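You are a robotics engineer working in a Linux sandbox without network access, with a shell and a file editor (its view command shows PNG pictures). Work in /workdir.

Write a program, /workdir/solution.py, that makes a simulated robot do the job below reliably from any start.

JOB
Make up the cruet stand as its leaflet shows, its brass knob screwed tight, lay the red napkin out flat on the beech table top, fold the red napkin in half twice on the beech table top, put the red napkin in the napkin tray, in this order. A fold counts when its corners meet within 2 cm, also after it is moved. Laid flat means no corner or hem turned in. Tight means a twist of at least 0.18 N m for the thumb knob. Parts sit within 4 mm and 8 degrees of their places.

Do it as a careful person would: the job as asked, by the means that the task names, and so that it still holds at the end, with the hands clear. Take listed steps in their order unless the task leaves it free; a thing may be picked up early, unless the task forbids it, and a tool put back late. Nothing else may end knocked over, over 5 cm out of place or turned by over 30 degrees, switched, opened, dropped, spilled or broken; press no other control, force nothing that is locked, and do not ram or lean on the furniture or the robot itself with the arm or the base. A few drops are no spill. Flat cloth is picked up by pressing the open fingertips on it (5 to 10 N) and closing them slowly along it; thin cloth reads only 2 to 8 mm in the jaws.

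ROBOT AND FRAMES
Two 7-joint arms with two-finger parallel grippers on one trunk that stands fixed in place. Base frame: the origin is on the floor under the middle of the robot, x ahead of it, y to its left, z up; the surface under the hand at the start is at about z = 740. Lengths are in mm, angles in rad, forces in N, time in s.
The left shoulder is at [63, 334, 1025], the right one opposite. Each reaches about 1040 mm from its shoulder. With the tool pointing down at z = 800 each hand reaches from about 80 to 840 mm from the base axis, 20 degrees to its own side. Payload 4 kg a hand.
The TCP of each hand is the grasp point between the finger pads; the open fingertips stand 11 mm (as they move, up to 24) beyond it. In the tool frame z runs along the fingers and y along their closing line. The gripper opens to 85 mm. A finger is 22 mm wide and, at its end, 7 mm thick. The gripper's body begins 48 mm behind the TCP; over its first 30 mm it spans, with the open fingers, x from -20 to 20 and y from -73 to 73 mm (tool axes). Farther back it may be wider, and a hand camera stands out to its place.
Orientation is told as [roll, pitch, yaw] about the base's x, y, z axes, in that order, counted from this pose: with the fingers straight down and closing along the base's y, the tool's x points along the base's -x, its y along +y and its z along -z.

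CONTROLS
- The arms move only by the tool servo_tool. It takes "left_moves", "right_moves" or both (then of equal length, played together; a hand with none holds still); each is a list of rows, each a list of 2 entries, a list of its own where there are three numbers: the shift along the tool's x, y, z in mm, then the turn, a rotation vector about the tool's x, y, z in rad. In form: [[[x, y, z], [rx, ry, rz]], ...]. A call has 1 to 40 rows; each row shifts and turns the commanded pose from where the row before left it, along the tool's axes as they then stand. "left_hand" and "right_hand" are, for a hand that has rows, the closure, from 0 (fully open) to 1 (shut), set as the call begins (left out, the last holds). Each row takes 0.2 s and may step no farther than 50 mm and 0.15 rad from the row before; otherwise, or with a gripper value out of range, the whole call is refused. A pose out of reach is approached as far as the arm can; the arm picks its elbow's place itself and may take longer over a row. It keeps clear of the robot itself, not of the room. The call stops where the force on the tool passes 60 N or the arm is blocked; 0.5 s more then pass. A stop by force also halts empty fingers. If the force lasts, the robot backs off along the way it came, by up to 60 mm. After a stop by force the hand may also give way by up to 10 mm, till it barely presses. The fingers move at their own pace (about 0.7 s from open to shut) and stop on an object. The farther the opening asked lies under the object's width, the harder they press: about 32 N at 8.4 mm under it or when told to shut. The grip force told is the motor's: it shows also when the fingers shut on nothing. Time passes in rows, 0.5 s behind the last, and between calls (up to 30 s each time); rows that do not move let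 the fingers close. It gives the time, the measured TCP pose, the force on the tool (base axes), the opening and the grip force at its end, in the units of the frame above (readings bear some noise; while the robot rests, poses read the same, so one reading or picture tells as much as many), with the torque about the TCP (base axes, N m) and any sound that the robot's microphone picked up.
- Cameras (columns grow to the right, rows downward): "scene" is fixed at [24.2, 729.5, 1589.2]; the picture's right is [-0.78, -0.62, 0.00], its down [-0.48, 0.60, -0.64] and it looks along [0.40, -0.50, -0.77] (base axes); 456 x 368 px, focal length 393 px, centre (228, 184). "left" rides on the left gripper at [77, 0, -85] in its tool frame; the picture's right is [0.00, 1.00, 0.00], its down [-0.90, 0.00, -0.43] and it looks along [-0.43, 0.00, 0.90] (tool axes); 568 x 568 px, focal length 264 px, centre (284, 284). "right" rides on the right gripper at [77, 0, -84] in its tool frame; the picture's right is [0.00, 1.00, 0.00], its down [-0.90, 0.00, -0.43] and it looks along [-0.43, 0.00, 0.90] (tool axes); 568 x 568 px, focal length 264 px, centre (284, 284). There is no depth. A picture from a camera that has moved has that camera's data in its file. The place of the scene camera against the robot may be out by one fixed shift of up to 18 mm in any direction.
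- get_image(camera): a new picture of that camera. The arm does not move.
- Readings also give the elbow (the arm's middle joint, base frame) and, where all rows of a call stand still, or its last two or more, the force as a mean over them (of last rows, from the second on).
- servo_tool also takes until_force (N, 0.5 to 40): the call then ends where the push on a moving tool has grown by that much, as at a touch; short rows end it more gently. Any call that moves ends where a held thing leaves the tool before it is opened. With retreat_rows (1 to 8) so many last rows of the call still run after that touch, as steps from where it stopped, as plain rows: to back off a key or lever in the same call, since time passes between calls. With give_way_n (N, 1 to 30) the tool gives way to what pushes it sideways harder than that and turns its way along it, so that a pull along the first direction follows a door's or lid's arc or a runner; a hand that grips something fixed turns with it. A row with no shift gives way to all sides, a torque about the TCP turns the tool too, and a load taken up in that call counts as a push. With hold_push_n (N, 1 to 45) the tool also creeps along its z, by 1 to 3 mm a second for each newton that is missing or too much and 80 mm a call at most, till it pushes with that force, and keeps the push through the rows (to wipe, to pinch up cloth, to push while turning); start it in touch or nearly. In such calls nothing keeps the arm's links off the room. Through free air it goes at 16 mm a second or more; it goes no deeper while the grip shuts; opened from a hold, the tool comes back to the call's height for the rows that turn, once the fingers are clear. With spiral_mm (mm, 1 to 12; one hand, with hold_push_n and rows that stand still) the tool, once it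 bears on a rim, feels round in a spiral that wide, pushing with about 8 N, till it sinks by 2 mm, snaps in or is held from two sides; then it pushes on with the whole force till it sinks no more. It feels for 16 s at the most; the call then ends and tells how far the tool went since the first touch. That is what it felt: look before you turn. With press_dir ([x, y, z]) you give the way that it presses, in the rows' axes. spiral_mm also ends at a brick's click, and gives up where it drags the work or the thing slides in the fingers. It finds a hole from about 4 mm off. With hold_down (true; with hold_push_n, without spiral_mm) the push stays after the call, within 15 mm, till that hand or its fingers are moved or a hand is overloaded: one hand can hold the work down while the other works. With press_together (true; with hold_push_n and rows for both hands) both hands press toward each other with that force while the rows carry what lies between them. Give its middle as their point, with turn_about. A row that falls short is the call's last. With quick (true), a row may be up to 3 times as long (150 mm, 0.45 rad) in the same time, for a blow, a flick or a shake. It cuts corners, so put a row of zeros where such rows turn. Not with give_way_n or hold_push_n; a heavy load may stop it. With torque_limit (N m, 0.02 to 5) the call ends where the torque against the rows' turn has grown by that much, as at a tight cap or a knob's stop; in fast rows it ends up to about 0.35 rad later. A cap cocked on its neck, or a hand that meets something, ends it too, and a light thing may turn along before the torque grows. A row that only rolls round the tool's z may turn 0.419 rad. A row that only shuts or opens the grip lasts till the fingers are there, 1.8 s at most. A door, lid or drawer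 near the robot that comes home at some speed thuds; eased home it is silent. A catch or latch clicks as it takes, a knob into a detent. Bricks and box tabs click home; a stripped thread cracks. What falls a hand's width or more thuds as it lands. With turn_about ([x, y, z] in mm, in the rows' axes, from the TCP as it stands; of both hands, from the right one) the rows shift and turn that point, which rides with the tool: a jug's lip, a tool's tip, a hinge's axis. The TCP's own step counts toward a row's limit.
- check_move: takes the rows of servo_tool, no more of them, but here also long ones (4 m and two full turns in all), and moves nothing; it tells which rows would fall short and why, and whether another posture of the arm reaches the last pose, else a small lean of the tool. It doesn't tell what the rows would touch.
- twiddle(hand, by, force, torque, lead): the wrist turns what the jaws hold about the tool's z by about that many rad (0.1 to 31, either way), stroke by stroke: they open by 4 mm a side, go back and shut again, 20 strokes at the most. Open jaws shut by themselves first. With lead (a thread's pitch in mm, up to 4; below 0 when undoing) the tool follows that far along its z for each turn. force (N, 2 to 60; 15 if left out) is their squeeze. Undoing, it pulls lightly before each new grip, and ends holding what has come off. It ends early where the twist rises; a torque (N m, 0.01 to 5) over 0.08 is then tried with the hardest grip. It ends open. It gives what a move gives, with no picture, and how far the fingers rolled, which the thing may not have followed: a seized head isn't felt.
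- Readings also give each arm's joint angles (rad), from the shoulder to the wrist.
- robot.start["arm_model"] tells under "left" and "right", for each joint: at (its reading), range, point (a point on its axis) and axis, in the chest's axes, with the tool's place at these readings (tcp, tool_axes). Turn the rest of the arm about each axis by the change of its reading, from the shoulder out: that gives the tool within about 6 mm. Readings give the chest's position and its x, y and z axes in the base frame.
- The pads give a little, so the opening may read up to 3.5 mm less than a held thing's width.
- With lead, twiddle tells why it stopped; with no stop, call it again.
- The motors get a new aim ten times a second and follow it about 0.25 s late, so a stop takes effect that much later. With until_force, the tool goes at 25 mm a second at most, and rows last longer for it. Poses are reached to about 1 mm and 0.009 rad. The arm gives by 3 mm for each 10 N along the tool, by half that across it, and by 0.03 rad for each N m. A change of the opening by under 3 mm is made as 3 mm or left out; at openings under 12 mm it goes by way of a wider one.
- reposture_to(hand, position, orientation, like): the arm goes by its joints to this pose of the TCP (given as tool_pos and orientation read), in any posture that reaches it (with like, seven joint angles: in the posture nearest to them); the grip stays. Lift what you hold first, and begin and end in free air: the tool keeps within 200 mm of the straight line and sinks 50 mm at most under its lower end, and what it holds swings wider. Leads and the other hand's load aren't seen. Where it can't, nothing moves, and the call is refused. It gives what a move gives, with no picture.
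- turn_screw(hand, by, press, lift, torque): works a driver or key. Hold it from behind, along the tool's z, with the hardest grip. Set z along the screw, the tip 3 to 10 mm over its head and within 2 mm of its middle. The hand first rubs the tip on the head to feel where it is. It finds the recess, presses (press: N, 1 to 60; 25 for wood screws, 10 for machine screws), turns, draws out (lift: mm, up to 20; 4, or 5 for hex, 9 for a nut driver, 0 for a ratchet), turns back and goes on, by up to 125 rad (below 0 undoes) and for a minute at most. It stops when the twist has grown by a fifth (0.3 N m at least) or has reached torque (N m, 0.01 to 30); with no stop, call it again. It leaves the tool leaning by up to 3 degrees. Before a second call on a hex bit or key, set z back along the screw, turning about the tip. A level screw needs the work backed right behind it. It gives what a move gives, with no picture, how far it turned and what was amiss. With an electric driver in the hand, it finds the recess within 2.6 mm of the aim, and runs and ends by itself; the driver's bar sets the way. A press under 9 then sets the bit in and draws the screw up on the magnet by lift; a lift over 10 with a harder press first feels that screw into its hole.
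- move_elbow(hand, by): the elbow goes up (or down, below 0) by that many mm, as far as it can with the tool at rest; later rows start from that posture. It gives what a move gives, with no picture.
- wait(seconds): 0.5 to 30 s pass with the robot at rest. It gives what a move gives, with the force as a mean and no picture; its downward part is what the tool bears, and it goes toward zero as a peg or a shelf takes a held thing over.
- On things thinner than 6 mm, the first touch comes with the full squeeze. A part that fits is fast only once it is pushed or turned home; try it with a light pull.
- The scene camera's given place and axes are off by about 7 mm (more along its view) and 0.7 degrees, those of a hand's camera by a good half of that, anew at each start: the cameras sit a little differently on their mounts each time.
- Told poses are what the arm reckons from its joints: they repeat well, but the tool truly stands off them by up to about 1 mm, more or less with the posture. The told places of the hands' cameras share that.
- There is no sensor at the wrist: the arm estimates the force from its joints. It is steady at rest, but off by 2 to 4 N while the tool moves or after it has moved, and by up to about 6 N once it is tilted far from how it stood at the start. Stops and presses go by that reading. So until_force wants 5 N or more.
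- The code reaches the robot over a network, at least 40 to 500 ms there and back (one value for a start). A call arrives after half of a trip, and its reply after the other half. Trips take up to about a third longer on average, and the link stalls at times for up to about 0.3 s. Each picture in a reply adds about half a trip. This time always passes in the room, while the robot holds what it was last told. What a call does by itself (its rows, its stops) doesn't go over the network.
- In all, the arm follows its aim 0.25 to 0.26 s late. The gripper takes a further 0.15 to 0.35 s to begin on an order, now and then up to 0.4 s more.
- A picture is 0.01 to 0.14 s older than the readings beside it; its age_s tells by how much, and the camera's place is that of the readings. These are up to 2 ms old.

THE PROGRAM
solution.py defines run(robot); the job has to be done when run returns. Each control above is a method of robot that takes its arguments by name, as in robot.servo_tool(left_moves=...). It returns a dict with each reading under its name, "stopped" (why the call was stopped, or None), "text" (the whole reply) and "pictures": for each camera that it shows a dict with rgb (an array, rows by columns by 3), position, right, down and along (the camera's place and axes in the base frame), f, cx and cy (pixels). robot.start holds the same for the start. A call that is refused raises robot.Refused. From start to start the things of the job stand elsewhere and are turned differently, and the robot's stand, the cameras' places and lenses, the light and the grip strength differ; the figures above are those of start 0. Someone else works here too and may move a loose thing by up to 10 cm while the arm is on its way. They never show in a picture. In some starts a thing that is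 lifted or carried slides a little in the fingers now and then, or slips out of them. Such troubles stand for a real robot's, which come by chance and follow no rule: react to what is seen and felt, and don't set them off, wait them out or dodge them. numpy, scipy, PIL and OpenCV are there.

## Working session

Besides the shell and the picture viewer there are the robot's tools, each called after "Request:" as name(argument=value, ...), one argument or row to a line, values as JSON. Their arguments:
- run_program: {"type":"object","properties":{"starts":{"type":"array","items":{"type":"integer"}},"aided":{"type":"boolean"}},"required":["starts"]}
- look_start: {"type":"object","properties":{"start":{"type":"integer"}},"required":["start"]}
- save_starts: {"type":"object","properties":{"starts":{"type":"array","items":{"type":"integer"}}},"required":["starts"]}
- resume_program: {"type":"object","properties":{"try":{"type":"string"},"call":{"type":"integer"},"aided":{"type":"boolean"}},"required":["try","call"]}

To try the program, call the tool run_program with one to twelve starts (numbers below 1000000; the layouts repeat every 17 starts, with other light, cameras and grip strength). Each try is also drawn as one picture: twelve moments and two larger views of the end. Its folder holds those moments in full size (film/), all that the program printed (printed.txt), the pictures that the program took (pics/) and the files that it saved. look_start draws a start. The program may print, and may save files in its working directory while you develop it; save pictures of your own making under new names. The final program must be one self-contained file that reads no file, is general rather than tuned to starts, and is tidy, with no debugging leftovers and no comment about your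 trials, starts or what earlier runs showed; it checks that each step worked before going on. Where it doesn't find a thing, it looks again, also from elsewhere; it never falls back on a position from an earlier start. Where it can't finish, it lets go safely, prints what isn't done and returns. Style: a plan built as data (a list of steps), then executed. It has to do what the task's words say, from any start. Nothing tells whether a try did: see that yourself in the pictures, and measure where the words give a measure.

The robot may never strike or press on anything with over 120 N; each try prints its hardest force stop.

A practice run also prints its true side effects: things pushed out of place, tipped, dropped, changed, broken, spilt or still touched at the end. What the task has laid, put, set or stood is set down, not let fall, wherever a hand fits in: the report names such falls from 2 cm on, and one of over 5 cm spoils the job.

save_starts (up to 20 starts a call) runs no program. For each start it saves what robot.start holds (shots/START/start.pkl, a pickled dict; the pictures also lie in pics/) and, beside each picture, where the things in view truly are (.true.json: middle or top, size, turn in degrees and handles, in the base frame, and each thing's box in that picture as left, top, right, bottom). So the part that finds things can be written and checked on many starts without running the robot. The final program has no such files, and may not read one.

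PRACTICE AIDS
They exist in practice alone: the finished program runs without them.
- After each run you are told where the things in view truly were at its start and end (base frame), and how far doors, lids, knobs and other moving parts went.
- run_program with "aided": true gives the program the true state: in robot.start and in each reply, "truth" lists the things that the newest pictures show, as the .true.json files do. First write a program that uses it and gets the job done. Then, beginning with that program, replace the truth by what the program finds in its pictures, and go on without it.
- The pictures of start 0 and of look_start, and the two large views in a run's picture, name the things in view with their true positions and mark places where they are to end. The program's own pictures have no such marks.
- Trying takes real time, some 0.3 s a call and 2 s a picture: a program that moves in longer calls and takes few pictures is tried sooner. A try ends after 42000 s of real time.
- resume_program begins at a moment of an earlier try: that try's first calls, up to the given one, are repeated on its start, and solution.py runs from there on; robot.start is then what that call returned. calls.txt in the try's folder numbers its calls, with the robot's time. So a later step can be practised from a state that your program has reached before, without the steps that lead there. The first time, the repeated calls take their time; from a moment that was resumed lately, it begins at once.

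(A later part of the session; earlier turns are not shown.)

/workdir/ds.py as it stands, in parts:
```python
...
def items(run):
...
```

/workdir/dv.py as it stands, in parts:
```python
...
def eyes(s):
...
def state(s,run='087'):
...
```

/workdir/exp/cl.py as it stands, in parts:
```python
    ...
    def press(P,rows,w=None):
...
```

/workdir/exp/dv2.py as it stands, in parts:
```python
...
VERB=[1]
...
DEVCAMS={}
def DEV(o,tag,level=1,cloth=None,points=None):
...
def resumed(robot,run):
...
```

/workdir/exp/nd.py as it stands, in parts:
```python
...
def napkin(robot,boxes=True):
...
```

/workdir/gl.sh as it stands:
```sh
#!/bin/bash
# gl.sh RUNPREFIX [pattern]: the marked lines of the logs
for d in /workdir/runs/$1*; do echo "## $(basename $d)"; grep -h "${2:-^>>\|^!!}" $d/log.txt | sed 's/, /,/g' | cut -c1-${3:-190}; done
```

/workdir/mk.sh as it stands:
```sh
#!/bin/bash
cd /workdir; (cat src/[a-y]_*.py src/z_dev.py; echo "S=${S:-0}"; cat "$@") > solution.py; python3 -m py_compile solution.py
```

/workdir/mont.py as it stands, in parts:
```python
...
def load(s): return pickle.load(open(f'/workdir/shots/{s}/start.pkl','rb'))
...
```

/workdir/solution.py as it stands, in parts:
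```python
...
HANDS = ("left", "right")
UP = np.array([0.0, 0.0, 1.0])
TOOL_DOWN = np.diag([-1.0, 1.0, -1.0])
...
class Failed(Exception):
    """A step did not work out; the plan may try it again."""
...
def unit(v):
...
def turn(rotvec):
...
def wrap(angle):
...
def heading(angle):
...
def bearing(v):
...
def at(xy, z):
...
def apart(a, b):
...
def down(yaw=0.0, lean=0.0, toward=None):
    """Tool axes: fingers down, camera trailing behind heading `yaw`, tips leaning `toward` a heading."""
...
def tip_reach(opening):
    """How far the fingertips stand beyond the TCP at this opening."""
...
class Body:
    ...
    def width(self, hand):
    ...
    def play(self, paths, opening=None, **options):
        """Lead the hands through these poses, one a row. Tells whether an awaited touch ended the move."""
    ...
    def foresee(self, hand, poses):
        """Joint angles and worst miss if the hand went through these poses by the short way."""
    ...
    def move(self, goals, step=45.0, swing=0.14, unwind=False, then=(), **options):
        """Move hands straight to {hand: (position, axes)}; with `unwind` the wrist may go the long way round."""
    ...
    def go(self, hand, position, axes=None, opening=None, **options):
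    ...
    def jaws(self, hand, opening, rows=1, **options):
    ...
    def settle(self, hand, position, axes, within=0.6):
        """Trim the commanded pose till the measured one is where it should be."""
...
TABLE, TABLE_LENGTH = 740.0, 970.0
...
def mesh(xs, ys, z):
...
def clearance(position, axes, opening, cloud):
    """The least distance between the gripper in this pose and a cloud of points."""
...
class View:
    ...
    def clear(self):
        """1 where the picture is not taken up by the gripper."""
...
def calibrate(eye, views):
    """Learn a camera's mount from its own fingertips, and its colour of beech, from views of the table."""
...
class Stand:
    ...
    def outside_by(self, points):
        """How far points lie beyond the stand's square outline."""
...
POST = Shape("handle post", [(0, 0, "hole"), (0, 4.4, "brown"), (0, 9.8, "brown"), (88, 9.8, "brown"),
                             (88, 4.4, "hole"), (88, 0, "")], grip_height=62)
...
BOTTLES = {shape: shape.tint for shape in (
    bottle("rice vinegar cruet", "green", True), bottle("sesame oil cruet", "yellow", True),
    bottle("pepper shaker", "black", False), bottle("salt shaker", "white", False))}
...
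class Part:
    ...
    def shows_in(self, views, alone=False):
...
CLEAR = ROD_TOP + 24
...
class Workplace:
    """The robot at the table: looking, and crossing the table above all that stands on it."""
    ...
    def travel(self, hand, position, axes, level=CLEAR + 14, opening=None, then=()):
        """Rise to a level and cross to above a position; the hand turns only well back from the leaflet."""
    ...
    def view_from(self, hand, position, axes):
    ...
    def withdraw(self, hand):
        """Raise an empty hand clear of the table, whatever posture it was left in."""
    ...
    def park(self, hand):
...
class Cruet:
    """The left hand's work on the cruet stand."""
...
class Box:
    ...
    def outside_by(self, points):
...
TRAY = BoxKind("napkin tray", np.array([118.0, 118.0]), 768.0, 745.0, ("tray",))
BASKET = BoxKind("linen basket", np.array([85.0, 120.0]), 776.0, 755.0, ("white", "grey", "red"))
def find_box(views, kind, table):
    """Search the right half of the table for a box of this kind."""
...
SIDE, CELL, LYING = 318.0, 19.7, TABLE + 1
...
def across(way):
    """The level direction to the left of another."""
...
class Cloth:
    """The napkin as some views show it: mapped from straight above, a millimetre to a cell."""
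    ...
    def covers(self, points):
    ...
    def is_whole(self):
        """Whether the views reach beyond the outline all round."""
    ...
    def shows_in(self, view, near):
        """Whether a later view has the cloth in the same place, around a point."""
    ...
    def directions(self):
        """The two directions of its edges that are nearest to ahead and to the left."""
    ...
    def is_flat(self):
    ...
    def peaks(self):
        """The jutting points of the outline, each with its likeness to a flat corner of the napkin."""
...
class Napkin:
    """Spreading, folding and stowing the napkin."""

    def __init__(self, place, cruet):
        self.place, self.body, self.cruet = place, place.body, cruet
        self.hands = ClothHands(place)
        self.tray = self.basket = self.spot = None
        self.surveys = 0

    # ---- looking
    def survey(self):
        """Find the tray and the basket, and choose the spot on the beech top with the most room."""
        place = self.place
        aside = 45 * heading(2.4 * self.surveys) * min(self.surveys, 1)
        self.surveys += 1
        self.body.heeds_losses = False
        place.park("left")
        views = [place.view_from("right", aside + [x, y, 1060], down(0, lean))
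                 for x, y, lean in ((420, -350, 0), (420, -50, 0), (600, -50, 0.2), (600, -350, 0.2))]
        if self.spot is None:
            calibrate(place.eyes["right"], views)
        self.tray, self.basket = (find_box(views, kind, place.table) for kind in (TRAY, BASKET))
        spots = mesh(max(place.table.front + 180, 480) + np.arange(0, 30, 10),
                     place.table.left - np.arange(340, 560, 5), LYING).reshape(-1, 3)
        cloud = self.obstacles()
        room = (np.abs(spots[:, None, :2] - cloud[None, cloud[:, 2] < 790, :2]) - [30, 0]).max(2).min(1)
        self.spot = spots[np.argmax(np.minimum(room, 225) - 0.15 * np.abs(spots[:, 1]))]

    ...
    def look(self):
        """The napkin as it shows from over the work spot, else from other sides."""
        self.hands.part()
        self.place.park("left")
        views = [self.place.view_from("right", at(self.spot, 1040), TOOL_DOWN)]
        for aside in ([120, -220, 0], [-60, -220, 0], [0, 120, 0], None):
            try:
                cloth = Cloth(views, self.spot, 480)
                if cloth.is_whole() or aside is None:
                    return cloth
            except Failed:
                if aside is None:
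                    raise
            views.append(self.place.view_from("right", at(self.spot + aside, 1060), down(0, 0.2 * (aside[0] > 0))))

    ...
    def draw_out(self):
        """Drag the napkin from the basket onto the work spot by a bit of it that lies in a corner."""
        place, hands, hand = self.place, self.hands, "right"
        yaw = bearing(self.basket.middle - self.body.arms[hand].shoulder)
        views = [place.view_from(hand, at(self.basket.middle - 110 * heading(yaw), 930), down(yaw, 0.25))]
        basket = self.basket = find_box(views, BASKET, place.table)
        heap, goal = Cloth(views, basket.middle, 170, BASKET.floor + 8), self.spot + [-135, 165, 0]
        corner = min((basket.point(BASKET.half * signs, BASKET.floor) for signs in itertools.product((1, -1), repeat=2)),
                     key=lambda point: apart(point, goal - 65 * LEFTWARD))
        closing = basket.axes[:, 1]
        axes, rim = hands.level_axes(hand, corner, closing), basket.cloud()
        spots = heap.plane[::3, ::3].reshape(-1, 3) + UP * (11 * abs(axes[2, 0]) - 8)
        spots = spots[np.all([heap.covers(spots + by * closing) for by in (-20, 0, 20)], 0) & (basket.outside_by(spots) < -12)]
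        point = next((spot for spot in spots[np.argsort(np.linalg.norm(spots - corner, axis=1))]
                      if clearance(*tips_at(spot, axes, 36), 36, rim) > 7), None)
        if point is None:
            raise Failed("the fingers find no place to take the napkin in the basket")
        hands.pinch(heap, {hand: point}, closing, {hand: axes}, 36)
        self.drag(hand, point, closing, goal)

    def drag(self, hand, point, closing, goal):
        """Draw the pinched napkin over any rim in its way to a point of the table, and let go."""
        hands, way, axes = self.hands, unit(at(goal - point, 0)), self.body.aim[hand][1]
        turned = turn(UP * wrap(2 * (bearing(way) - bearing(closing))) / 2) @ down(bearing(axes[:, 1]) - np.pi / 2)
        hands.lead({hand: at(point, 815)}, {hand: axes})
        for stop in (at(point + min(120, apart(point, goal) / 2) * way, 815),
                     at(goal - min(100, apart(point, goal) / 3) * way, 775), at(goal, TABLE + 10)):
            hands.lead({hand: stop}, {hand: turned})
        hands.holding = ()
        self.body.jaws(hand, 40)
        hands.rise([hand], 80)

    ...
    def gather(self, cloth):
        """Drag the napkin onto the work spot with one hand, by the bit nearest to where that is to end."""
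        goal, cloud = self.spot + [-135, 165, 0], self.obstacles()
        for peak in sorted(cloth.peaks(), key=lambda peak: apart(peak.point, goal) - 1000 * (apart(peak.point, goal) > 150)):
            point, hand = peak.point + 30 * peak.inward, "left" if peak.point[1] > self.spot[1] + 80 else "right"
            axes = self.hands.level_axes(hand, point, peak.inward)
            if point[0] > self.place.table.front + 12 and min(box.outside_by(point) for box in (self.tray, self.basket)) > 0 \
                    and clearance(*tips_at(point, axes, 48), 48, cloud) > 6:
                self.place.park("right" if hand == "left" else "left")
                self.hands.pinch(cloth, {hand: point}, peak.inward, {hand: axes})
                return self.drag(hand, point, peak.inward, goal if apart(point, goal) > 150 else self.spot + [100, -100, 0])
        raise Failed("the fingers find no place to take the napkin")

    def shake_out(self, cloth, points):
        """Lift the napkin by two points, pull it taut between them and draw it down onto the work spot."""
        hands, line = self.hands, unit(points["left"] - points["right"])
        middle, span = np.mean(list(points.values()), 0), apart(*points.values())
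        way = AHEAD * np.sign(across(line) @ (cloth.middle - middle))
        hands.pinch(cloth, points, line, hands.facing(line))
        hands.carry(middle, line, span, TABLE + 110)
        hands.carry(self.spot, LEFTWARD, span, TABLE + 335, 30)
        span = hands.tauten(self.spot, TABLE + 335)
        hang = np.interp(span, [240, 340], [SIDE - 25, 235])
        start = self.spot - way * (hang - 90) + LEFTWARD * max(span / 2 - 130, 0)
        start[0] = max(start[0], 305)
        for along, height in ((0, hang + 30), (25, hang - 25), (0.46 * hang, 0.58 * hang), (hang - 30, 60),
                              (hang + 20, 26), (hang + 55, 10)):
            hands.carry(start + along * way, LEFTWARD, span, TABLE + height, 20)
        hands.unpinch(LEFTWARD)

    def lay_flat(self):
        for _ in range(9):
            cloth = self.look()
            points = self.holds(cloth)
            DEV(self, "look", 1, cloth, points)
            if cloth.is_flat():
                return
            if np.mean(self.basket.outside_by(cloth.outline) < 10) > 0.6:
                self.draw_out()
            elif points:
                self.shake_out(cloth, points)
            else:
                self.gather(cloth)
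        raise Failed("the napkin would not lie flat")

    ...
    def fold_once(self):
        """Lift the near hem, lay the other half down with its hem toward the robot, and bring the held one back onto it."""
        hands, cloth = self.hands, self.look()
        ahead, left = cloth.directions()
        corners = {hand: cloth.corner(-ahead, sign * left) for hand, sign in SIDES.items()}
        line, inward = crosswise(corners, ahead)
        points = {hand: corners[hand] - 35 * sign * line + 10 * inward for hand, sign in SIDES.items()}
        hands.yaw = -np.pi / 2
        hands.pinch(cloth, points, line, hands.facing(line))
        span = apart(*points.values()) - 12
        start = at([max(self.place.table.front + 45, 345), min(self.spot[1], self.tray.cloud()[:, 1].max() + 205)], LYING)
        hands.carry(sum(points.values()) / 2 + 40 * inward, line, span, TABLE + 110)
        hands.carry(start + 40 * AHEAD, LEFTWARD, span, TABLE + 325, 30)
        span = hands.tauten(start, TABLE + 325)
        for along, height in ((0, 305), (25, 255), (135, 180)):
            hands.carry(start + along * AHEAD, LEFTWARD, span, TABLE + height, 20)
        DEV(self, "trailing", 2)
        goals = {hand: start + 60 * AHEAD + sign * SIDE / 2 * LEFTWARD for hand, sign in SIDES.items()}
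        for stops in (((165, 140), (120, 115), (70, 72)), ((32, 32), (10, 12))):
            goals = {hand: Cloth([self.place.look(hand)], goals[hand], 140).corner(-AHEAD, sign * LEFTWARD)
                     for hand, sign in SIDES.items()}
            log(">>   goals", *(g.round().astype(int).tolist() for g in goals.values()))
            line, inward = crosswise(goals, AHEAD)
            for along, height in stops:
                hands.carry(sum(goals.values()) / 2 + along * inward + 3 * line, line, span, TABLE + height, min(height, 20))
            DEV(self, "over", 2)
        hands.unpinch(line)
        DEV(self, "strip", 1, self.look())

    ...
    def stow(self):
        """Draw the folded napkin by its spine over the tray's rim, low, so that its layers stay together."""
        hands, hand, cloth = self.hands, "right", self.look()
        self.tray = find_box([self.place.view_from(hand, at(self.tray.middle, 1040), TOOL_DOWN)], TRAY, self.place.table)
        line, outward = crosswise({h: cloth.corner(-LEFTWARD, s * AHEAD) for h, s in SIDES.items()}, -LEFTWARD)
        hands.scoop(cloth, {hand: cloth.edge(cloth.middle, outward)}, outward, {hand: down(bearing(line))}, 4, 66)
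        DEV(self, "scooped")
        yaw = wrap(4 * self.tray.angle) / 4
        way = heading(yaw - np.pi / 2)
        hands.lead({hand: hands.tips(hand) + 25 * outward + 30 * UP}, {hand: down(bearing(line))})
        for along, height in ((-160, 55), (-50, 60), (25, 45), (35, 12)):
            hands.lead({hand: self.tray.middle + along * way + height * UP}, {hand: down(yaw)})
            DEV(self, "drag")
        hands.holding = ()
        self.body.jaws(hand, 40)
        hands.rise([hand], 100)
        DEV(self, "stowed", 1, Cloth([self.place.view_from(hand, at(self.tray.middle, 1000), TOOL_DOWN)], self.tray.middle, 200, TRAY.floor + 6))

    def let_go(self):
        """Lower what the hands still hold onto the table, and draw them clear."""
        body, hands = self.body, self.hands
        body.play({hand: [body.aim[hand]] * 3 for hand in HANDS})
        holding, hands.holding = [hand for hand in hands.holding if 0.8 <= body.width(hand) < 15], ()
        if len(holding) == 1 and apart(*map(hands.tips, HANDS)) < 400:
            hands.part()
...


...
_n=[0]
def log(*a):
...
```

```bash
cd /workdir; cat > /tmp/b.py <<'E'
import pickle,glob,numpy as np
for d in sorted(glob.glob('runs/108*')+glob.glob('runs/087*'),key=lambda d:int(d.split('start')[1])):
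    try: s=pickle.load(open(d+'/state.pkl','rb'))
    except Exception as e: print(d,'none'); continue
    t=s['table']; 
    print(d[5:],'front %.0f left %.0f'%(t['front'],t['left']),'stand',np.round(s['stand'][0][:2]),*([ 'tray',np.round(s['boxes'][0][0][:2]),round(s['boxes'][0][1],2),'basket',np.round(s['boxes'][1][0][:2]),'spot',np.round(s['spot'][:2])] if 'boxes' in s else []))
E
python3 /tmp/b.py; nproc; free -g | head -2
```

```text
108_start0 front 300 left 590 stand [621. 491.] tray [ 458. -220.] 0.0 basket [ 766. -214.] spot [480. 155.]
108_start1 front 350 left 545 stand [660. 444.] tray [ 506. -272.] -0.01 basket [ 721. -241.] spot [530. 105.]
087_start1 front 350 left 545 stand [659. 445.]
runs/108_start2 none
108_start3 front 250 left 595 stand [580. 496.] tray [ 401. -221.] 0.0 basket [ 733. -200.] spot [480. 110.]
087_start4 front 250 left 540 stand [562. 440.]
108_start5 front 300 left 495 stand [661. 395.] tray [ 456. -322.] -0.0 basket [ 753. -270.] spot [480.  90.]
108_start6 front 300 left 445 stand [620. 344.] tray [ 462. -372.] 0.0 basket [ 811. -317.] spot [480.   0.]
108_start7 front 355 left 545 stand [686. 426.] tray [ 502. -276.] -0.0 basket [ 791. -301.] spot [535.  70.]
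108_start8 front 400 left 495 stand [722. 396.] tray [ 551. -326.] -0.0 basket [ 843. -281.] spot [580.  80.]
087_start8 front 400 left 495 stand [722. 395.]
087_start9 front 350 left 440 stand [712. 340.]
runs/108_start11 none
108_start13 front 350 left 595 stand [670. 494.] tray [ 503. -217.] -0.01 basket [ 768. -112.] spot [530. 215.]
087_start13 front 350 left 595 stand [671. 496.]
108_start14 front 350 left 445 stand [669. 346.] tray [ 502. -366.] -0.0 basket [ 799. -373.] spot [530.   0.]
runs/108_start15 none
087_start16 front 395 left 395 stand [704. 294.]
2
               total        used        free      shared  buff/cache   available
Mem:               3           0           3           0           0           3
```

```bash
cd /workdir; for s in 8 13; do grep -h -B2 "^!!" runs/108_start$s/log.txt | sed 's/servo //; s/\.[0-9]\([],]\)/\1/g; s/, /,/g' | cut -c1-420 | grep -v "^--\|pic"; echo; done
```

```text
#309 853.2 R18 [497,160,798] [0,0,0.55] q[0,-0,1,-3] F[0,0,2] w2.0 g41.6  [18s] 
#310 855.1 R6 [464,212,783] [0,-0,0.55] q[0,-1,1,-3] F[0,0,0] w2.0 g41.8  [6s] {'right hand out of reach,approached as far as the arm can': 'row 4 (row 4: joint 7 at its end (1 is at the shoulder); short by 5.0 mm and 0.0 rad)'}
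!! FAILED the right hand cannot reach [445. 245. 774.]
#320 881.2 L14 [404,41,903] [-0,0,-1.92] q[1,-0,0,-1] F[0,0,-1] w48.1 g0.1  [2s] 
#321 885.7 L2 [444,27,842] [-0,-0,-1.92] q[1,1,1,-2] F[0,0,-1] w48.1 g0.0 R2 [660,-50,836] [0,-0,-1.92] q[0,-0,1,1] F[0,1,1] w48.1 g0.0  [3s] {'left hand out of reach,approached as far as the arm can': 'row 2 (row 2: the arm would meet the other arm; short by 12.0 mm and 0.0 rad)'}
!! FAILED the left hand cannot reach [452.  25. 834.]
#445 1141.6 L33 [414,-27,904] [-0,-0,-1.66] q[1,0,1,-2] F[-1,1,0] w47.5 g0.0  [5s] 
#446 1145.1 L2 [457,-30,843] [-0,-0,-1.66] q[1,0,1,-2] F[0,0,-1] w47.5 g0.1 R2 [700,-53,832] [-0,-0,-1.66] q[0,-0,1,1] F[0,0,0] w48.1 g0.1  [2s] {'left hand out of reach,approached as far as the arm can': 'row 2 (row 2: the arm would meet the other arm; short by 12.0 mm and 0.0 rad)'}
!! FAILED the left hand cannot reach [463. -31. 834.]

#315 842.9 L9 [530,346,1095] [-0,-0,3.14] q[1,-0,1,0] F[-1,-4,1] w2.9 g19.9 R9 [529,81,1098] [-0.05,0.06,-3.14] q[0,0,1,-0] F[1,0,0] w1.6 g19.8  [11s] 
#316 845.0 L7 [531,384,1097] [-0,-0,-3.14] q[1,-0,1,0] F[-1,-3,1] w2.9 g20.3 R7 [530,44,1098] [-0.02,0.02,3.14] q[0,0,1,-0] F[2,0,1] w0.0 g16.4 stopped in row 5 (right hand): the held thing left the tool; the commanded  [9s] 
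!! FAILED the napkin is not in the right hand
#343 923.0 R1 [424,214,767] [0.01,-0,1.66] q[0,-0,1,-2] F[2,-2,2] w6.1 g0.1  [11s] 
#344 924.3 R1 [424,214,766] [0,-0,1.66] q[0,-0,1,-2] F[3,-1,2] w0.0 g16.7  [6s] 
!! FAILED the napkin is not in the right hand
>>   same 0.74 0.01
#446 1130.9 L3 [398,360,770] [-0.01,-0,-2.29] q[2,0,0,-1] F[-1,-1,1] w48.3 g0.1 R3 [558,217,780] [0.01,0.03,-2] q[0,-0,1,0] F[0,0,0] w48.3 g0.0  [4s] {'right hand out of reach,approached as far as the arm can': 'row 3 (row 3: joint 4 at its end (1 is at the shoulder); short by 11.0 mm and 0.035 rad)'}
!! FAILED the right hand cannot reach [558. 221. 770.]
```

```bash
cd /workdir; ./gl.sh 108 "^>> look" 60 | awk '/##/{printf "\n%s:",$2;next}{printf " %s/%s",$8,$10}'
```

```text
108_start0: 0.32/0.268 0.37/0.327 0.43/0.384 0.92/0.889 0.91/0.871 0.91/0.884 0.97/0.936 0.95/0.921 0.95/0.911 0.93/0.899 0.3/0.279 0.48/0.466
108_start1: 0.33/0.285 0.45/0.411 0.58/0.551 0.97/0.935
108_start11:
108_start13: 0.32/0.267 0.37/0.336 0.28/0.246 0.29/0.269 0.41/0.341 0.54/0.491
108_start14: 0.32/0.267 0.49/0.444 0.38/0.367 0.65/0.609 0.89/0.856 0.97/0.938
108_start15:
108_start2:
108_start3: 0.32/0.288 0.45/0.417 0.67/0.632 0.97/0.922 1.0/0.951
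108_start5: 0.32/0.273 0.46/0.415 0.45/0.416 0.49/0.451 0.5/0.458 0.51/0.463 0.5/0.457 0.49/0.447 0.49/0.449 0.44/0.4 0.45/0.4 0.32/0.282 0.4/0.367 0.9/0.869 0.95/0.918
108_start6: 0.32/0.268 0.45/0.403 0.64/0.598 0.95/0.909 0.98/0.949 0.99/0.946 0.97/0.926 0.34/0.283 0.6/0.565 0.97/0.92
108_start7: 0.32/0.264 0.42/0.372 0.6/0.548 0.47/0.412 0.54/0.486 0.83/0.787 0.39/0.357 0.83/0.796 0.67/0.627 0.96/0.91 0.97/0.945
108_start8: 0.32/0.281 0.41/0.369 0.41/0.368 0.46/0.409 0.51/0.456 0.93/0.903
```

```bash
cd /workdir; cp src/g_hands.py exp/old_g_hands2.txt; cp src/h_napkin.py exp/old_h_napkin2.txt
cat > src/g_hands.py <<'E'


# ---------------------------------------------------------------- handling cloth

SIDES = {"left": 1, "right": -1}
AHEAD, LEFTWARD = np.eye(3)[:2]


def tips_at(point, axes, opening=0.0):
    """The pose that puts the fingertips at a point."""
    return np.asarray(point, float) - axes[:, 2] * tip_reach(opening), axes


def stance(anchors, outward, axes, inner, outer, height=0.0, tilt=0.0):
    """Poses and opening that put the pads so far outward of {hand: anchor}, the outer finger raised by a tilt."""
    opening, lean = outer - inner, turn(across(outward) * -tilt)
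    offset = outward * (inner + opening / 2 * np.cos(tilt)) + UP * (height + (opening / 2 + 7) * abs(np.sin(tilt)))
    return {h: tips_at(point + offset, lean @ axes[h], opening) for h, point in anchors.items()}, opening


def crosswise(points, way):
    """The direction from the right hand's point to the left one's, and the one square to it that is nearest to `way`."""
    line = unit(at(points["left"] - points["right"], 0))
    return line, across(line) * np.sign(across(line) @ way)


def facing(line, turns):
    """Tool axes for both hands on a line from the right one to the left, each turned from it by its own angle."""
    return {hand: down(bearing(line) + angle) for hand, angle in zip(HANDS, turns)}


ALONG, CAMERAS_IN, CAMERAS_OUT = (np.pi / 2, np.pi / 2), (0, np.pi), (np.pi, 0)


class ClothHands:
    """The ways in which the fingers take, carry and let go of cloth."""

    def __init__(self, place):
        self.place, self.body = place, place.body
        self.holding = ()

    def tips(self, hand):
        position, axes = self.body.pose(hand)
        return position + axes[:, 2] * tip_reach(self.body.width(hand))

    def reaching(self, hand, point, axes, opening=0.0):
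        """The pose with the fingertips at a point, leaned as far as it takes to reach there."""
        axes = self.body.leaning(hand, tips_at(point, axes, opening)[0], axes, 0.985)
        return tips_at(point, axes, opening)

    def level_axes(self, hand, point, closing):
        """Tool axes that close along a level direction, leaned about it as far as it takes to reach a point."""
        arm = self.body.arms[hand]
        outward = across(closing) * np.sign(across(closing) @ (point - arm.shoulder))
        leaned = [down(bearing(outward), lean) for lean in np.arange(0, 0.8, 0.04)]
        return next((axes for axes in leaned if arm.stretch(*tips_at(point + 50 * UP, axes)) < 0.98), leaned[-1])

    def empty(self, hands):
        return [hand for hand in hands if self.body.width(hand) < 0.8]

    def check_hold(self):
        for hand in self.empty(self.holding):
            raise Failed(f"the napkin is not in the {hand} hand")

    def lead(self, points, axes, step=20.0, **options):
        """Move the shut fingertips of one hand or both straight to {hand: point}, keeping hold of the cloth."""
        poses = {h: self.reaching(h, p, axes[h]) for h, p in points.items()}
        for _ in range(2):
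            touched = self.body.move(poses, step, **options)
            self.check_hold()
            if touched or not self.body.now["stopped"]:
                break
        return touched

    def carry(self, middle, line, span, height, step=20.0, turns=ALONG, lean=np.zeros(3), **options):
        """Bring both hands onto a line, so high above the table."""
        points = {hand: at(middle + sign * span / 2 * line, TABLE + height) for hand, sign in SIDES.items()}
        return self.lead(points, {h: turn(lean) @ axes for h, axes in facing(line, turns).items()}, step, **options)

    def tauten(self, middle, height, widest):
        """Draw the hands apart till the cloth between them is straight, and tell their distance."""
        span = 0.0
        for _ in range(3):
            touched = self.carry(middle, LEFTWARD, widest, height, 10, until_force=5)
            before, span = span, apart(*map(self.tips, HANDS))
            if not touched or span - before < 15:
                break
        DEV(self, f"taut{span:.0f}", 2)
        return span - 8

    def hover(self, poses, opening, cloth=None):
        """Bring the hands, from their own sides, to poses just above the cloth, if that still lies as it was seen."""
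        body, middle = self.body, np.mean([p for p, _ in poses.values()], 0)
        for hand, (position, axes) in sorted(poses.items(), reverse=True):
            self.place.travel(hand, at(position + 50 * unit(position - middle), CLEAR), axes, opening=opening)
        body.move({h: self.reaching(h, at(p, TABLE + 70), r) for h, (p, r) in poses.items()}, opening=dict.fromkeys(poses, opening))
        if cloth and not cloth.shows_in(self.place.look(max(poses)), poses[max(poses)][0]):
            raise Failed("the napkin is no longer where it was")
        body.move(poses, step=30)
        for hand, pose in poses.items():
            body.settle(hand, *pose, 1.0)

    def assume(self, poses, opening, step=45.0):
        self.body.move(poses, step, opening=dict.fromkeys(poses, opening))

    def bear(self, stances, force):
        """Press down on the cloth in the first stance, and keep pressing while the fingers go through the others."""
        body = self.body
        for (last, _), (poses, opening) in zip([stances[0], *stances], stances):
            rows = 7 if poses is last else 3
            body.play({h: [(at(p, body.aim[h][0][2] + min(p[2] - last[h][0][2], 0)), r)] * rows for h, (p, r) in poses.items()},
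                      dict.fromkeys(poses, opening), hold_push_n=force)
            body.aim.update({hand: body.pose(hand) for hand in poses})
            DEV(self, f"w{opening:.0f}", 3)

    def squeeze(self, hands):
        """Fingers that met thin cloth may rest on it lightly: ease them and shut again till they press."""
        body = self.body
        for _ in range(3):
            light = [hand for hand in hands if body.now[hand + "_grip_force"] < 16]
            for opening in (5, 0) if light else ():
                body.play({hand: [body.aim[hand]] for hand in light}, dict.fromkeys(light, opening))

    def pinch(self, cloth, points, closing, axes, opening=48):
        """Gather the cloth at {hand: point} between the fingertips; a hand that misses tries again farther in."""
        poses, _ = stance({h: p + 8 * UP for h, p in points.items()}, closing, axes, -opening / 2, opening / 2)
        self.hover(poses, opening, cloth)
        self.holding = tuple(points)
        for force in (6.5, 8, 10):
            self.bear([(poses, opening), (poses, 0)], force)
            self.squeeze(poses)
            poses = {h: (p + 7 * unit(at(cloth.middle - p, 0)), r) for h, (p, r) in poses.items() if self.empty([h])}
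            if not poses:
                return
            log(">>   missed", *poses)
            self.rise(poses, 14)
            self.assume({h: (p + 6 * UP, r) for h, (p, r) in poses.items()}, opening)
            self.assume(poses, opening)
        raise Failed("the fingers do not get hold of the napkin")

    def unpinch(self, line):
        """Press the pinched corners on the table and open the fingers outward, which draws their ridges flat."""
        poses, self.holding = dict(self.body.aim), ()
        DEV(self, "laid", 2)
        self.bear([({h: (p + SIDES[h] * opening / 2 * line, r) for h, (p, r) in poses.items()}, opening)
                   for opening in (0, 18, 36, 52)], 6)
        DEV(self, "unpinched", 2)
        self.rise(poses)

    def rise(self, hands, by=70):
        self.body.move({h: self.reaching(h, self.tips(h) + by * UP, self.body.aim[h][1], self.body.width(h)) for h in hands})

    def scoop(self, cloth, edges, outward, axes, layers, bite, force=7, drop=1.5):
        """Take all layers at {hand: point of an edge}: one finger pins them, the other pushes the edge into a ridge."""
        body, edges = self.body, {h: at(p, TABLE + 7 + 2 * layers) for h, p in edges.items()}
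        stances = [stance(edges, outward, axes, -bite, w - bite, tilt=-drop / (w + 7))
                   for w in np.linspace(bite + 5, 22, round((bite - 10) / 8.5))]
        self.hover(*stances[0], cloth)
        self.bear(stances, force)
        poses, _ = stance({h: at(p, self.tips(h)[2] + 4) for h, p in edges.items()}, outward, axes, -bite, 22 - bite)
        for _ in range(2):
            body.move({h: (body.aim[h][0] + p - body.pose(h)[0], r) for h, (p, r) in poses.items()})
        for opening in (13, 0):
            body.move({h: (body.aim[h][0] - 4.5 * outward, None) for h in poses}, 1.5, opening=dict.fromkeys(poses, opening))
        self.squeeze(poses)
        self.holding = tuple(edges)
        self.check_hold()
        DEV(self, "scooped")

    def stroke(self, pins, outward, axes, length=66):
        """From above, pin the cloth at {hand: point} with one finger and smooth it outward with the other."""
        stances = [stance(pins, outward, axes, 0, w, 2, 2.5 / (w + 7)) for w in np.linspace(10, length, 5)]
        self.assume(*stance(pins, outward, axes, 0, 10, 30))
        self.assume(*stances[0], 10)
        self.bear(stances, 6)
        self.rise(pins, 50)
        DEV(self, "stroked", 2)

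    def unroll(self, ahead, level, pin=16):
        """Let go of a scooped edge: nudge its ridge over, and smooth it flat."""
        held, axes = {h: at(self.tips(h), level) for h in self.holding}, {h: self.body.aim[h][1] for h in self.holding}
        self.holding = ()
        for inner, height, step in ((-6, 5, 4), (10, 5, 4), (10, 32, 10)):
            self.assume(*stance(held, ahead, axes, inner, inner + 40, height), step)
        self.stroke({h: p - pin * ahead for h, p in held.items()}, ahead, axes)

    def slip_out(self, ahead, level):
        """Open the upper fingers of leaning hands, draw the lower ones from under the cloth, and brush its edge down."""
        held, axes = {h: self.tips(h) for h in self.holding}, {h: self.body.aim[h][1] for h in self.holding}
        upper, self.holding = {h: r[:, 1] * np.sign(r[2, 1]) for h, r in axes.items()}, ()
        for opening, by in ((16, 0), (32, 0), (50, 0), (50, 20)):
            self.assume({h: tips_at(held[h] + upper[h] * opening / 2 + by * ahead, axes[h], opening) for h in held},
                        opening, 5 if by else 45)
        DEV(self, "opened", 2)
        upright = {h: down(bearing(r[:, 1]) - np.pi / 2) for h, r in axes.items()}
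        for inner, height in ((-16, 10), (0, 7), (20, 5), (40, 4), (46, 70)):
            poses, _ = stance({h: at(p, level) for h, p in held.items()}, ahead, upright, inner, inner + 50, height)
            self.assume(poses, 50, 5 if height < 20 else 20)

    def part(self):
        """Raise both hands off the cloth and draw each to its own side."""
        body = self.body
        here = {hand: body.aim[hand][0] for hand in HANDS}
        if apart(*here.values()) < 330:
            away = unit(at(here["left"] - here["right"], 0))
            for rise, spread in ((CLEAR + 20, 20 * away), (CLEAR + 60, 40 * away + [0, 110, 0])):
                goals = {h: at(here[h] + s * spread, max(here[h][2], rise)) for h, s in SIDES.items()}
                body.move({h: (p, body.leaning(h, p, body.aim[h][1], 0.985)) for h, p in goals.items()})
E
cat > src/h_napkin.py <<'E'


# ---------------------------------------------------------------- the napkin's steps

HALF = SIDE / 2
DRAWN_HEIGHT, DRAWN_BACK = 135.0, 220.0


class Napkin:
    """Spreading, folding and stowing the napkin."""

    def __init__(self, place, cruet):
        self.place, self.body, self.cruet = place, place.body, cruet
        self.hands = ClothHands(place)
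        self.tray = self.basket = self.spot = self.cloth = None
        self.surveys = self.stalls = 0

    # ---- looking

    def survey(self):
        """Find the tray and the basket, and choose the spot on the beech top with the most room."""
        place = self.place
        aside = 45 * heading(2.4 * self.surveys) * min(self.surveys, 1)
        self.surveys += 1
        self.body.heeds_losses = False
        place.park("left")
        views = [place.view_from("right", aside + [x, y, 1060], down(0, lean))
                 for x, y, lean in ((420, -350, 0), (420, -50, 0), (600, -50, 0.2), (600, -350, 0.2))]
        if self.spot is None:
            calibrate(place.eyes["right"], views)
        self.tray, self.basket = (find_box(views, kind, place.table) for kind in (TRAY, BASKET))
        spots = mesh(max(place.table.front + 180, 480) + np.arange(0, 30, 10),
                     place.table.left - np.arange(340, 560, 5), LYING).reshape(-1, 3)
        cloud = self.obstacles()
        room = (np.abs(spots[:, None, :2] - cloud[None, cloud[:, 2] < 790, :2]) - [30, 0]).max(2).min(1)
        self.spot = spots[np.argmax(np.minimum(room, 215) - 0.15 * np.abs(spots[:, 1] - 30))]

    def obstacles(self):
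        return np.vstack([self.tray.cloud(), self.basket.cloud(), self.cruet.obstacles(None)[::3]])

    def look(self):
        """The napkin as it shows from over the work spot, else from other sides."""
        self.hands.part()
        self.place.park("left")
        views = [self.place.view_from("right", at(self.spot, 1040), TOOL_DOWN)]
        for aside in ([120, -220, 0], [-60, -220, 0], [0, 120, 0], None):
            try:
                self.cloth = Cloth(views, self.spot, 480)
                if self.cloth.is_whole() or aside is None:
                    return self.cloth
            except Failed:
                if aside is None:
                    raise
            views.append(self.place.view_from("right", at(self.spot + aside, 1060), down(0, 0.2 * (aside[0] > 0))))

    # ---- spreading

    def draw_out(self, box):
        """Drag the napkin from a box onto the work spot by a bit of it that lies in a corner."""
        place, hands, hand = self.place, self.hands, "right"
        yaw = bearing(box.middle - self.body.arms[hand].shoulder)
        views = [place.view_from(hand, at(box.middle - 110 * heading(yaw), 930), down(yaw, 0.25))]
        if box is self.basket:
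            box = self.basket = find_box(views, BASKET, place.table)
        heap, goal = Cloth(views, box.middle, 170, box.kind.floor + 8), self.spot + [-135, 165, 0]
        corner = min((box.point(box.kind.half * signs, box.kind.floor) for signs in itertools.product((1, -1), repeat=2)),
                     key=lambda point: apart(point, goal - 65 * LEFTWARD))
        closing = box.axes[:, 1]
        axes, rim = hands.level_axes(hand, corner, closing), box.cloud()
        spots = heap.plane[::3, ::3].reshape(-1, 3) + UP * (11 * abs(axes[2, 0]) - 8)
        spots = spots[np.all([heap.covers(spots + by * closing) for by in (-20, 0, 20)], 0) & (box.outside_by(spots) < -12)]
        point = next((spot for spot in spots[np.argsort(np.linalg.norm(spots - corner, axis=1))]
                      if clearance(*tips_at(spot, axes, 36), 36, rim) > 7), None)
        if point is None:
            raise Failed(f"the fingers find no place to take the napkin in the {box.kind.name}")
        hands.pinch(heap, {hand: point}, closing, {hand: axes}, 36)
        self.drag(hand, point, closing, goal)

    def drag(self, hand, point, closing, goal):
        """Draw the pinched napkin over any rim in its way to a point of the table, and let go."""
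        hands, way, axes = self.hands, unit(at(goal - point, 0)), self.body.aim[hand][1]
        yaws = wrap(2 * (bearing(way) - bearing(closing))) / 2 + np.array(sorted(np.arange(-2.4, 2.5, 0.3), key=abs))
        choices = [down(bearing(axes[:, 1]) - np.pi / 2 + yaw) for yaw in yaws if abs(yaw) < 2]
        turned = next((r for r in choices if abs(self.body.foresee(hand, [hands.reaching(hand, goal, r)])[0][6]) < 2.7), axes)
        hands.lead({hand: at(point, 815)}, {hand: axes})
        for stop in (at(point + min(120, apart(point, goal) / 2) * way, 815),
                     at(goal - min(100, apart(point, goal) / 3) * way, 775), at(goal, TABLE + 10)):
            hands.lead({hand: stop}, {hand: turned})
        hands.holding = ()
        self.body.jaws(hand, 40)
        hands.rise([hand], 80)

    def pinch_axes(self, points):
        """Tool axes with which both hands can pinch at {hand: point}, if there are any."""
        line, cloud = unit(points["left"] - points["right"]), self.obstacles()
        poses = {h: self.hands.reaching(h, points[h], axes, 48) for h, axes in facing(line, ALONG).items()}
        stretch = max(self.body.arms[hand].stretch(*pose) for hand, pose in poses.items())
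        if apart(*points.values()) > 170 and (abs(line[0]) < 0.8 or stretch < 0.93) and all(
                points[h][0] > self.place.table.front + 12 and abs(pose[1][2, 1]) < 0.04 and pose[1][2, 2] < -0.93
                and clearance(*pose, 48, cloud) > 6 for h, pose in poses.items()):
            return {hand: pose[1] for hand, pose in poses.items()}
        return None

    def holds(self, cloth):
        """Pairs of points to lift the napkin by, the best first: neighbouring corners, else tips far apart.

        Hung from opposite corners it would fold onto itself, so a lone corner is taken some way along its edge.
        Where it lies double, the fingers keep off the edge, so as to take the upper layer alone."""
        options, inset = [], 26 if cloth.area < 0.6 * SIDE ** 2 and self.stalls else 10
        for first, second in itertools.permutations(cloth.peaks(), 2):
            gap, points = apart(first.point, second.point), [p.point + 36 * p.inward for p in (first, second)]
            line = unit(second.point - first.point)
            if (first.likeness > 0.45 or cloth.area > 0.65 * SIDE ** 2) and 0.45 < first.inward @ line < 0.9 and 250 < gap < 345:
                inward = inset * across(line) * np.sign(across(line) @ first.inward)
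                options.append((1000 + 200 * (first.likeness + second.likeness) - abs(gap - SIDE) / 2,
                                [first.point + inward + 35 * line, second.point + inward - 35 * line]))
            elif first.likeness > 0.65 and gap > 345:
                for sign in (1, -1):
                    edge, inward = (turn(UP * side * np.pi / 4) @ first.inward for side in (sign, -sign))
                    length = apart(first.point, cloth.edge(first.point + 12 * first.inward, edge))
                    options.append((gap + length, [first.point + np.clip(length - 22, 21, 105) * edge + 26 * inward, points[1]]))
            options.append((gap, points))
        holds = []
        for _, points in sorted(options, key=lambda option: -option[0]):
            points = dict(zip(HANDS, sorted(points, key=lambda point: -point[1])))
            if apart(*points.values()) > 0.6 * max(apart(*p) for _, p in options) and self.pinch_axes(points) \
                    and all(max(apart(points[h], other[h]) for h in HANDS) > 40 for other in holds):
                holds.append(points)
        return holds

    def gather(self, cloth):
        """Drag the napkin onto the work spot with one hand, by the bit nearest to where that is to end."""
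        goal, cloud = self.spot + [-135, 165, 0], self.obstacles()
        for peak in sorted(cloth.peaks(), key=lambda peak: apart(peak.point, goal) - 1000 * (apart(peak.point, goal) > 150)):
            point, hand = peak.point + 30 * peak.inward, "left" if peak.point[1] > self.spot[1] + 80 else "right"
            axes = self.hands.level_axes(hand, point, peak.inward)
            if point[0] > self.place.table.front + 12 and min(box.outside_by(point) for box in (self.tray, self.basket)) > 0 \
                    and clearance(*tips_at(point, axes, 48), 48, cloud) > 6:
                self.place.park("right" if hand == "left" else "left")
                self.hands.pinch(cloth, {hand: point}, peak.inward, {hand: axes})
                return self.drag(hand, point, peak.inward, goal if apart(point, goal) > 150 else self.spot + [100, -100, 0])
        raise Failed("the fingers find no place to take the napkin")

    def shake_out(self, cloth, points, flip=False):
        """Lift the napkin by two points, pull it taut between them and draw it down onto the work spot."""
        hands, line = self.hands, unit(points["left"] - points["right"])
        middle, span = np.mean(list(points.values()), 0), apart(*points.values())
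        way = AHEAD * np.sign(across(line) @ (cloth.middle - middle)) * (-1 if flip else 1)
        hands.pinch(cloth, points, line, self.pinch_axes(points))
        hands.carry(middle, line, span, 110, 25)
        hands.carry(self.spot, LEFTWARD, span, 335, 30)
        span = hands.tauten(self.spot, 335, 390)
        hang = np.interp(span, [240, 340], [SIDE - 25, 235])
        start = self.spot - way * (hang - 90) + LEFTWARD * max(span / 2 - 130, 0)
        start[0] = max(start[0], 305)
        for along, height in ((0, hang + 30), (25, hang - 25), (0.46 * hang, 0.58 * hang), (hang - 30, 60),
                              (hang + 20, 26), (hang + 55, 10)):
            hands.carry(start + along * way, LEFTWARD, span, height)
        hands.unpinch(LEFTWARD)

    def lay_flat(self):
        for _ in range(10):
            before, cloth = self.cloth, self.look()
            self.stalls = self.stalls + 1 if before and abs(cloth.area - before.area) < 0.06 * SIDE ** 2 else 0
            holds = self.holds(cloth)
            points = holds[self.stalls // 2 % len(holds)] if holds else None
            DEV(self, "look", 1, cloth, points)
            if cloth.is_flat():
                return
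            boxes = [box for box in (self.basket, self.tray) if np.mean(box.outside_by(cloth.outline) < 10) > 0.6]
            if boxes:
                self.draw_out(boxes[0])
            elif points:
                self.shake_out(cloth, points)
            else:
                self.gather(cloth)
        raise Failed("the napkin would not lie flat")

    # ---- folding

    def corners_ahead(self, expected, way, line, within):
        """The corners that the hands are to fold onto, as their own cameras show them."""
        seen = {h: Cloth([self.place.look(h)], expected[h], 140).corner(way, sign * line) for h, sign in SIDES.items()}
        log(">>   goals", *(g.round().astype(int).tolist() for g in seen.values()))
        return {hand: seen[hand] if apart(seen[hand], expected[hand]) < within else expected[hand] for hand in HANDS}

    def take_end(self, way, line, insets, turns, layers, bite):
        """Scoop the end of the napkin that faces away from `way`, so far from its corners, and raise it a little."""
        hands, cloth = self.hands, self.cloth
        corners = {hand: cloth.corner(-way, sign * line) for hand, sign in SIDES.items()}
        line, outward = crosswise(corners, -way)
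        edges = {h: cloth.edge(corners[h] - SIDES[h] * inset * line - 25 * outward, outward) for h, inset in zip(HANDS, insets)}
        hands.scoop(cloth, edges, outward, facing(line, turns), layers, bite)
        held = [hands.tips(hand) for hand in HANDS]
        return np.mean(held, 0), line, apart(*held)

    def fold_once(self):
        """Take the near hem, draw the napkin toward the robot by it, and turn it over onto the far hem."""
        hands, tab = self.hands, 43
        start, line, span = self.take_end(*self.cloth.directions(), (24, 24), CAMERAS_IN, 1, 32)
        drawn = at([max(self.place.table.front - 25, 325), self.cloth.middle[1]], LYING)
        hands.carry(start, line, span, 30, 25, CAMERAS_IN)
        hands.carry(drawn, LEFTWARD, span, DRAWN_HEIGHT, 15, CAMERAS_IN)
        DEV(self, "pulled", 2)
        goals = {hand: drawn + (DRAWN_BACK - 20) * AHEAD + sign * HALF * LEFTWARD for hand, sign in SIDES.items()}
        for within, stops in ((70, ((110, 97), (tab + 30, 68))), (20, ((tab + 14, 36), (tab, 12)))):
            goals = self.corners_ahead(goals, AHEAD, LEFTWARD, within)
            line, way = crosswise(goals, AHEAD)
            for back, height in stops:
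                hands.carry(sum(goals.values()) / 2 - back * way, line, span, height, 15, CAMERAS_IN)
        DEV(self, "down", 2)
        hands.unroll(way, TABLE + 4)

    def fold_twice(self):
        """Take the right end of the strip and turn it over onto the left end, drawn to the right if that is too far off."""
        hands, insets, tab, lean = self.hands, (24, 20), 32, 0.5
        ahead, left = self.cloth.directions()
        goals = {hand: self.cloth.corner(left, sign * ahead) for hand, sign in SIDES.items()}
        line, way = crosswise(goals, left)
        leaned, cloud = turn(across(way) * lean), self.cruet.obstacles(None)

        def fits(pull):
            poses = {h: tips_at(at(goals[h] - (tab + pull - 20) * way - 22 * SIDES[h] * line, TABLE + 18), leaned @ axes)
                     for h, axes in facing(line, CAMERAS_OUT).items()}
            return all(self.body.arms[h].stretch(*pose) < 0.975 and clearance(*pose, 50, cloud) > 8 for h, pose in poses.items())

        most = min(goal[1] for goal in goals.values()) - DRAWN_BACK - self.tray.cloud()[:, 1].max() + 20
        pull = next((pull for pull in np.arange(0, most, 10) if fits(pull)), max(most, 0))
        log(">>   pull", pull, most)
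        start, first_line, span = self.take_end(left, ahead, insets, CAMERAS_OUT, 2, 44)
        hands.carry(start + (20 if not pull else 0) * way, first_line, span, 30, 20, CAMERAS_OUT)
        if pull:
            goals = {hand: goal - pull * way for hand, goal in goals.items()}
            hands.carry(goals["left"] - (insets[0] + span / 2) * line - DRAWN_BACK * way, line, span, DRAWN_HEIGHT, 15, CAMERAS_OUT)
            DEV(self, "pulled", 2)
        for back, height, leaning in ((155, 108, 0.5), (tab + 50, 70, 0.9), (tab + 15, 40, 1), (tab, 18, 1)):
            hands.carry(goals["left"] - (insets[0] + span / 2) * line - back * way, line, span, height, 20, CAMERAS_OUT,
                        across(way) * lean * leaning)
            if pull and height > 50:
                goals = self.corners_ahead(goals, way, line, 50 if height > 100 else 20)
                line, way = crosswise(goals, way)
        DEV(self, "down", 2)
        hands.slip_out(way, TABLE + 8)

    def check_shape(self, length, width):
        """Make sure that the napkin lies as a neat rectangle of this size from left to right and from near to far."""
        cloth = self.look()
        DEV(self, "strip" if length > HALF else "packet", 1, cloth)
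        size = np.array([np.ptp(cloth.outline @ way) for way in cloth.directions()[::-1]])
        log(">>   size", size.round(), round(cloth.area / length / width, 2))
        if np.abs(size - [length, width]).max() > 40 or abs(cloth.area / (length * width) - 1) > 0.25:
            raise Failed("the corners of the napkin do not meet")

    # ---- stowing

    def stow(self):
        """Draw the folded napkin by its spine over the tray's rim, low, so that its layers stay together."""
        hands, hand, cloth = self.hands, "right", self.cloth
        if self.tray.outside_by(cloth.outline).max() < 0:
            return
        tray = self.tray = find_box([self.place.view_from(hand, at(self.tray.middle, 1040), TOOL_DOWN)], TRAY, self.place.table)
        ends = {h: cloth.corner(-LEFTWARD, sign * AHEAD) for h, sign in SIDES.items()}
        line, outward = crosswise(ends, -LEFTWARD)
        spine = cloth.edge(sum(ends.values()) / 2 - 25 * outward, outward)
        hands.scoop(cloth, {hand: spine}, outward, {hand: down(bearing(line))}, 4, 66, 14, 0)
        yaw = wrap(4 * tray.angle) / 4
        way, goal = heading(yaw - np.pi / 2), tray.middle + np.clip((spine - tray.middle) @ heading(yaw), -10, 10) * heading(yaw)
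        hands.lead({hand: hands.tips(hand) + 25 * outward + 30 * UP}, {hand: down(bearing(line))})
        for along, height in ((-160, 55), (-50, 60), (10, 45), (20, 12)):
            if (goal + along * way - hands.tips(hand)) @ way > 0:
                hands.lead({hand: goal + along * way + height * UP}, {hand: down(yaw)})
                DEV(self, "drag", 2)
        hands.unroll(way, TRAY.floor + 7, 6)

    def check_tray(self):
        """Make sure that the napkin lies in the tray, still folded."""
        view = self.place.view_from("right", at(self.tray.middle, 1000), TOOL_DOWN)
        cloth = self.cloth = Cloth([view], self.tray.middle, 200, TRAY.floor + 6)
        DEV(self, "stowed", 1, cloth)
        size = np.array([np.ptp(cloth.outline @ way) for way in cloth.directions()[::-1]])
        log(">>   size", size.round(), round(cloth.area / HALF ** 2, 2))
        if self.tray.outside_by(cloth.outline).max() > 0 or size.max() > HALF + 50:
            raise Failed("the napkin does not lie folded in the tray")

    def let_go(self):
        """Lower what the hands still hold onto the table, and draw them clear."""
        body, hands = self.body, self.hands
        body.play({hand: [body.aim[hand]] * 3 for hand in HANDS})
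        holding = [hand for hand in hands.holding if 0.8 <= body.width(hand) < 15 and hands.tips(hand)[2] > TABLE + 22]
        hands.holding = ()
        if len(holding) == 1 and apart(*map(hands.tips, HANDS)) < 400:
            hands.part()
            self.place.park("left" if holding == ["right"] else "right")
        if holding:
            here = {hand: hands.tips(hand) for hand in holding}
            middle, axes = np.mean(list(here.values()), 0), {hand: body.aim[hand][1] for hand in holding}
            for goal, height in ((self.spot + 60 * AHEAD, max(middle[2], 820)), (self.spot - 100 * AHEAD, TABLE + 18)):
                hands.lead({h: at(p - middle + goal, height) for h, p in here.items()}, axes)
        hands.assume(dict(body.aim), 50)
        hands.rise(HANDS, 60)
        hands.part()
        for hand in HANDS:
            self.place.withdraw(hand)
E
cat > src/y_plan.py <<'E'


# ---------------------------------------------------------------- the plan

Step = collections.namedtuple("Step", "name action let_go back", defaults=[0])
TRIES = 5


def make_plan(cruet, napkin):
    """The steps in their order, each with its way to free the hands and how many steps to go back after a failure."""
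    def fitting(shape):
        return functools.partial(cruet.fit, shape)

    def checking(length, width):
        return functools.partial(napkin.check_shape, length, width)

    return [Step("find the cruet stand and its parts", cruet.survey, cruet.let_go),
            Step("put the post over the rod", fitting(POST), cruet.let_go),
            Step("start the knob on the thread", cruet.start_knob, cruet.let_go),
            Step("screw the knob down", cruet.tighten_knob, cruet.let_go),
            Step("bring the wells within reach", cruet.bring_stand_in_reach, cruet.let_go),
            *(Step(f"put the {shape.name} in its well", fitting(shape), cruet.let_go) for shape in BOTTLES),
            Step("make room on the beech top", cruet.clear_stand_away, cruet.let_go),
            Step("make sure the knob is tight", cruet.tighten_knob, cruet.let_go),
            Step("check the cruet stand", cruet.check, cruet.let_go),
            Step("find the tray and the basket", napkin.survey, napkin.let_go),
            Step("lay the napkin out flat", napkin.lay_flat, napkin.let_go),
            Step("fold the napkin in half", napkin.fold_once, napkin.let_go, back=1),
            Step("check the first fold", checking(SIDE, HALF), napkin.let_go, back=2),
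            Step("fold the napkin in half again", napkin.fold_twice, napkin.let_go, back=1),
            Step("check the second fold", checking(HALF, HALF), napkin.let_go, back=4),
            Step("put the napkin in the tray", napkin.stow, napkin.let_go, back=1),
            Step("check the napkin in the tray", napkin.check_tray, napkin.let_go, back=6)]


def carry_out(step):
    """Do a step and tell whether it worked; if it did not, the hands are freed."""
    try:
        log("== STEP", step.name, _n[0])
        step.action()
        return True
    except Failed as trouble:
        print(f"Trouble with '{step.name}': {trouble}")
        log("!! FAILED", step.name, _n[0], trouble)
    try:
        step.let_go()
    except Failed as trouble:
        print(f"Trouble while letting go: {trouble}")
        log("!! LETGO", trouble)
    return False


def execute(plan, index=0):
    failures = collections.Counter()
    while index < len(plan):
        step = plan[index]
        if carry_out(step):
            index += 1
            continue
        failures[step.name] += 1
        if failures[step.name] >= TRIES:
            print("Not done:", "; ".join(left.name for left in plan[index:]))
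            return
        index -= step.back
    print("All steps are done.")


def run(robot):
    place = Workplace(robot)
    cruet = Cruet(place)
    execute(make_plan(cruet, Napkin(place, cruet)))
E
cat > exp/r.py <<'E'
# resume: S = index offset from the plan's end given by FROM
def run(robot):
    nk,b=resumed(robot,RUN); plan=make_plan(nk.cruet,nk)
    execute(plan,[s.name for s in plan].index(FROM))
E
cat > /tmp/x.py <<'E'
RUN,FROM='117','check the second fold'; VERB[0]=2; TRIES=1
DEVCAMS.update(scooped='r',stroked='r')
E
S=4 ./mk.sh exp/dv2.py exp/r.py /tmp/x.py; python3 -m pyflakes solution.py 2>/dev/null | grep -v "imported but\|redefinition" | head
```

```text
(no output)
```

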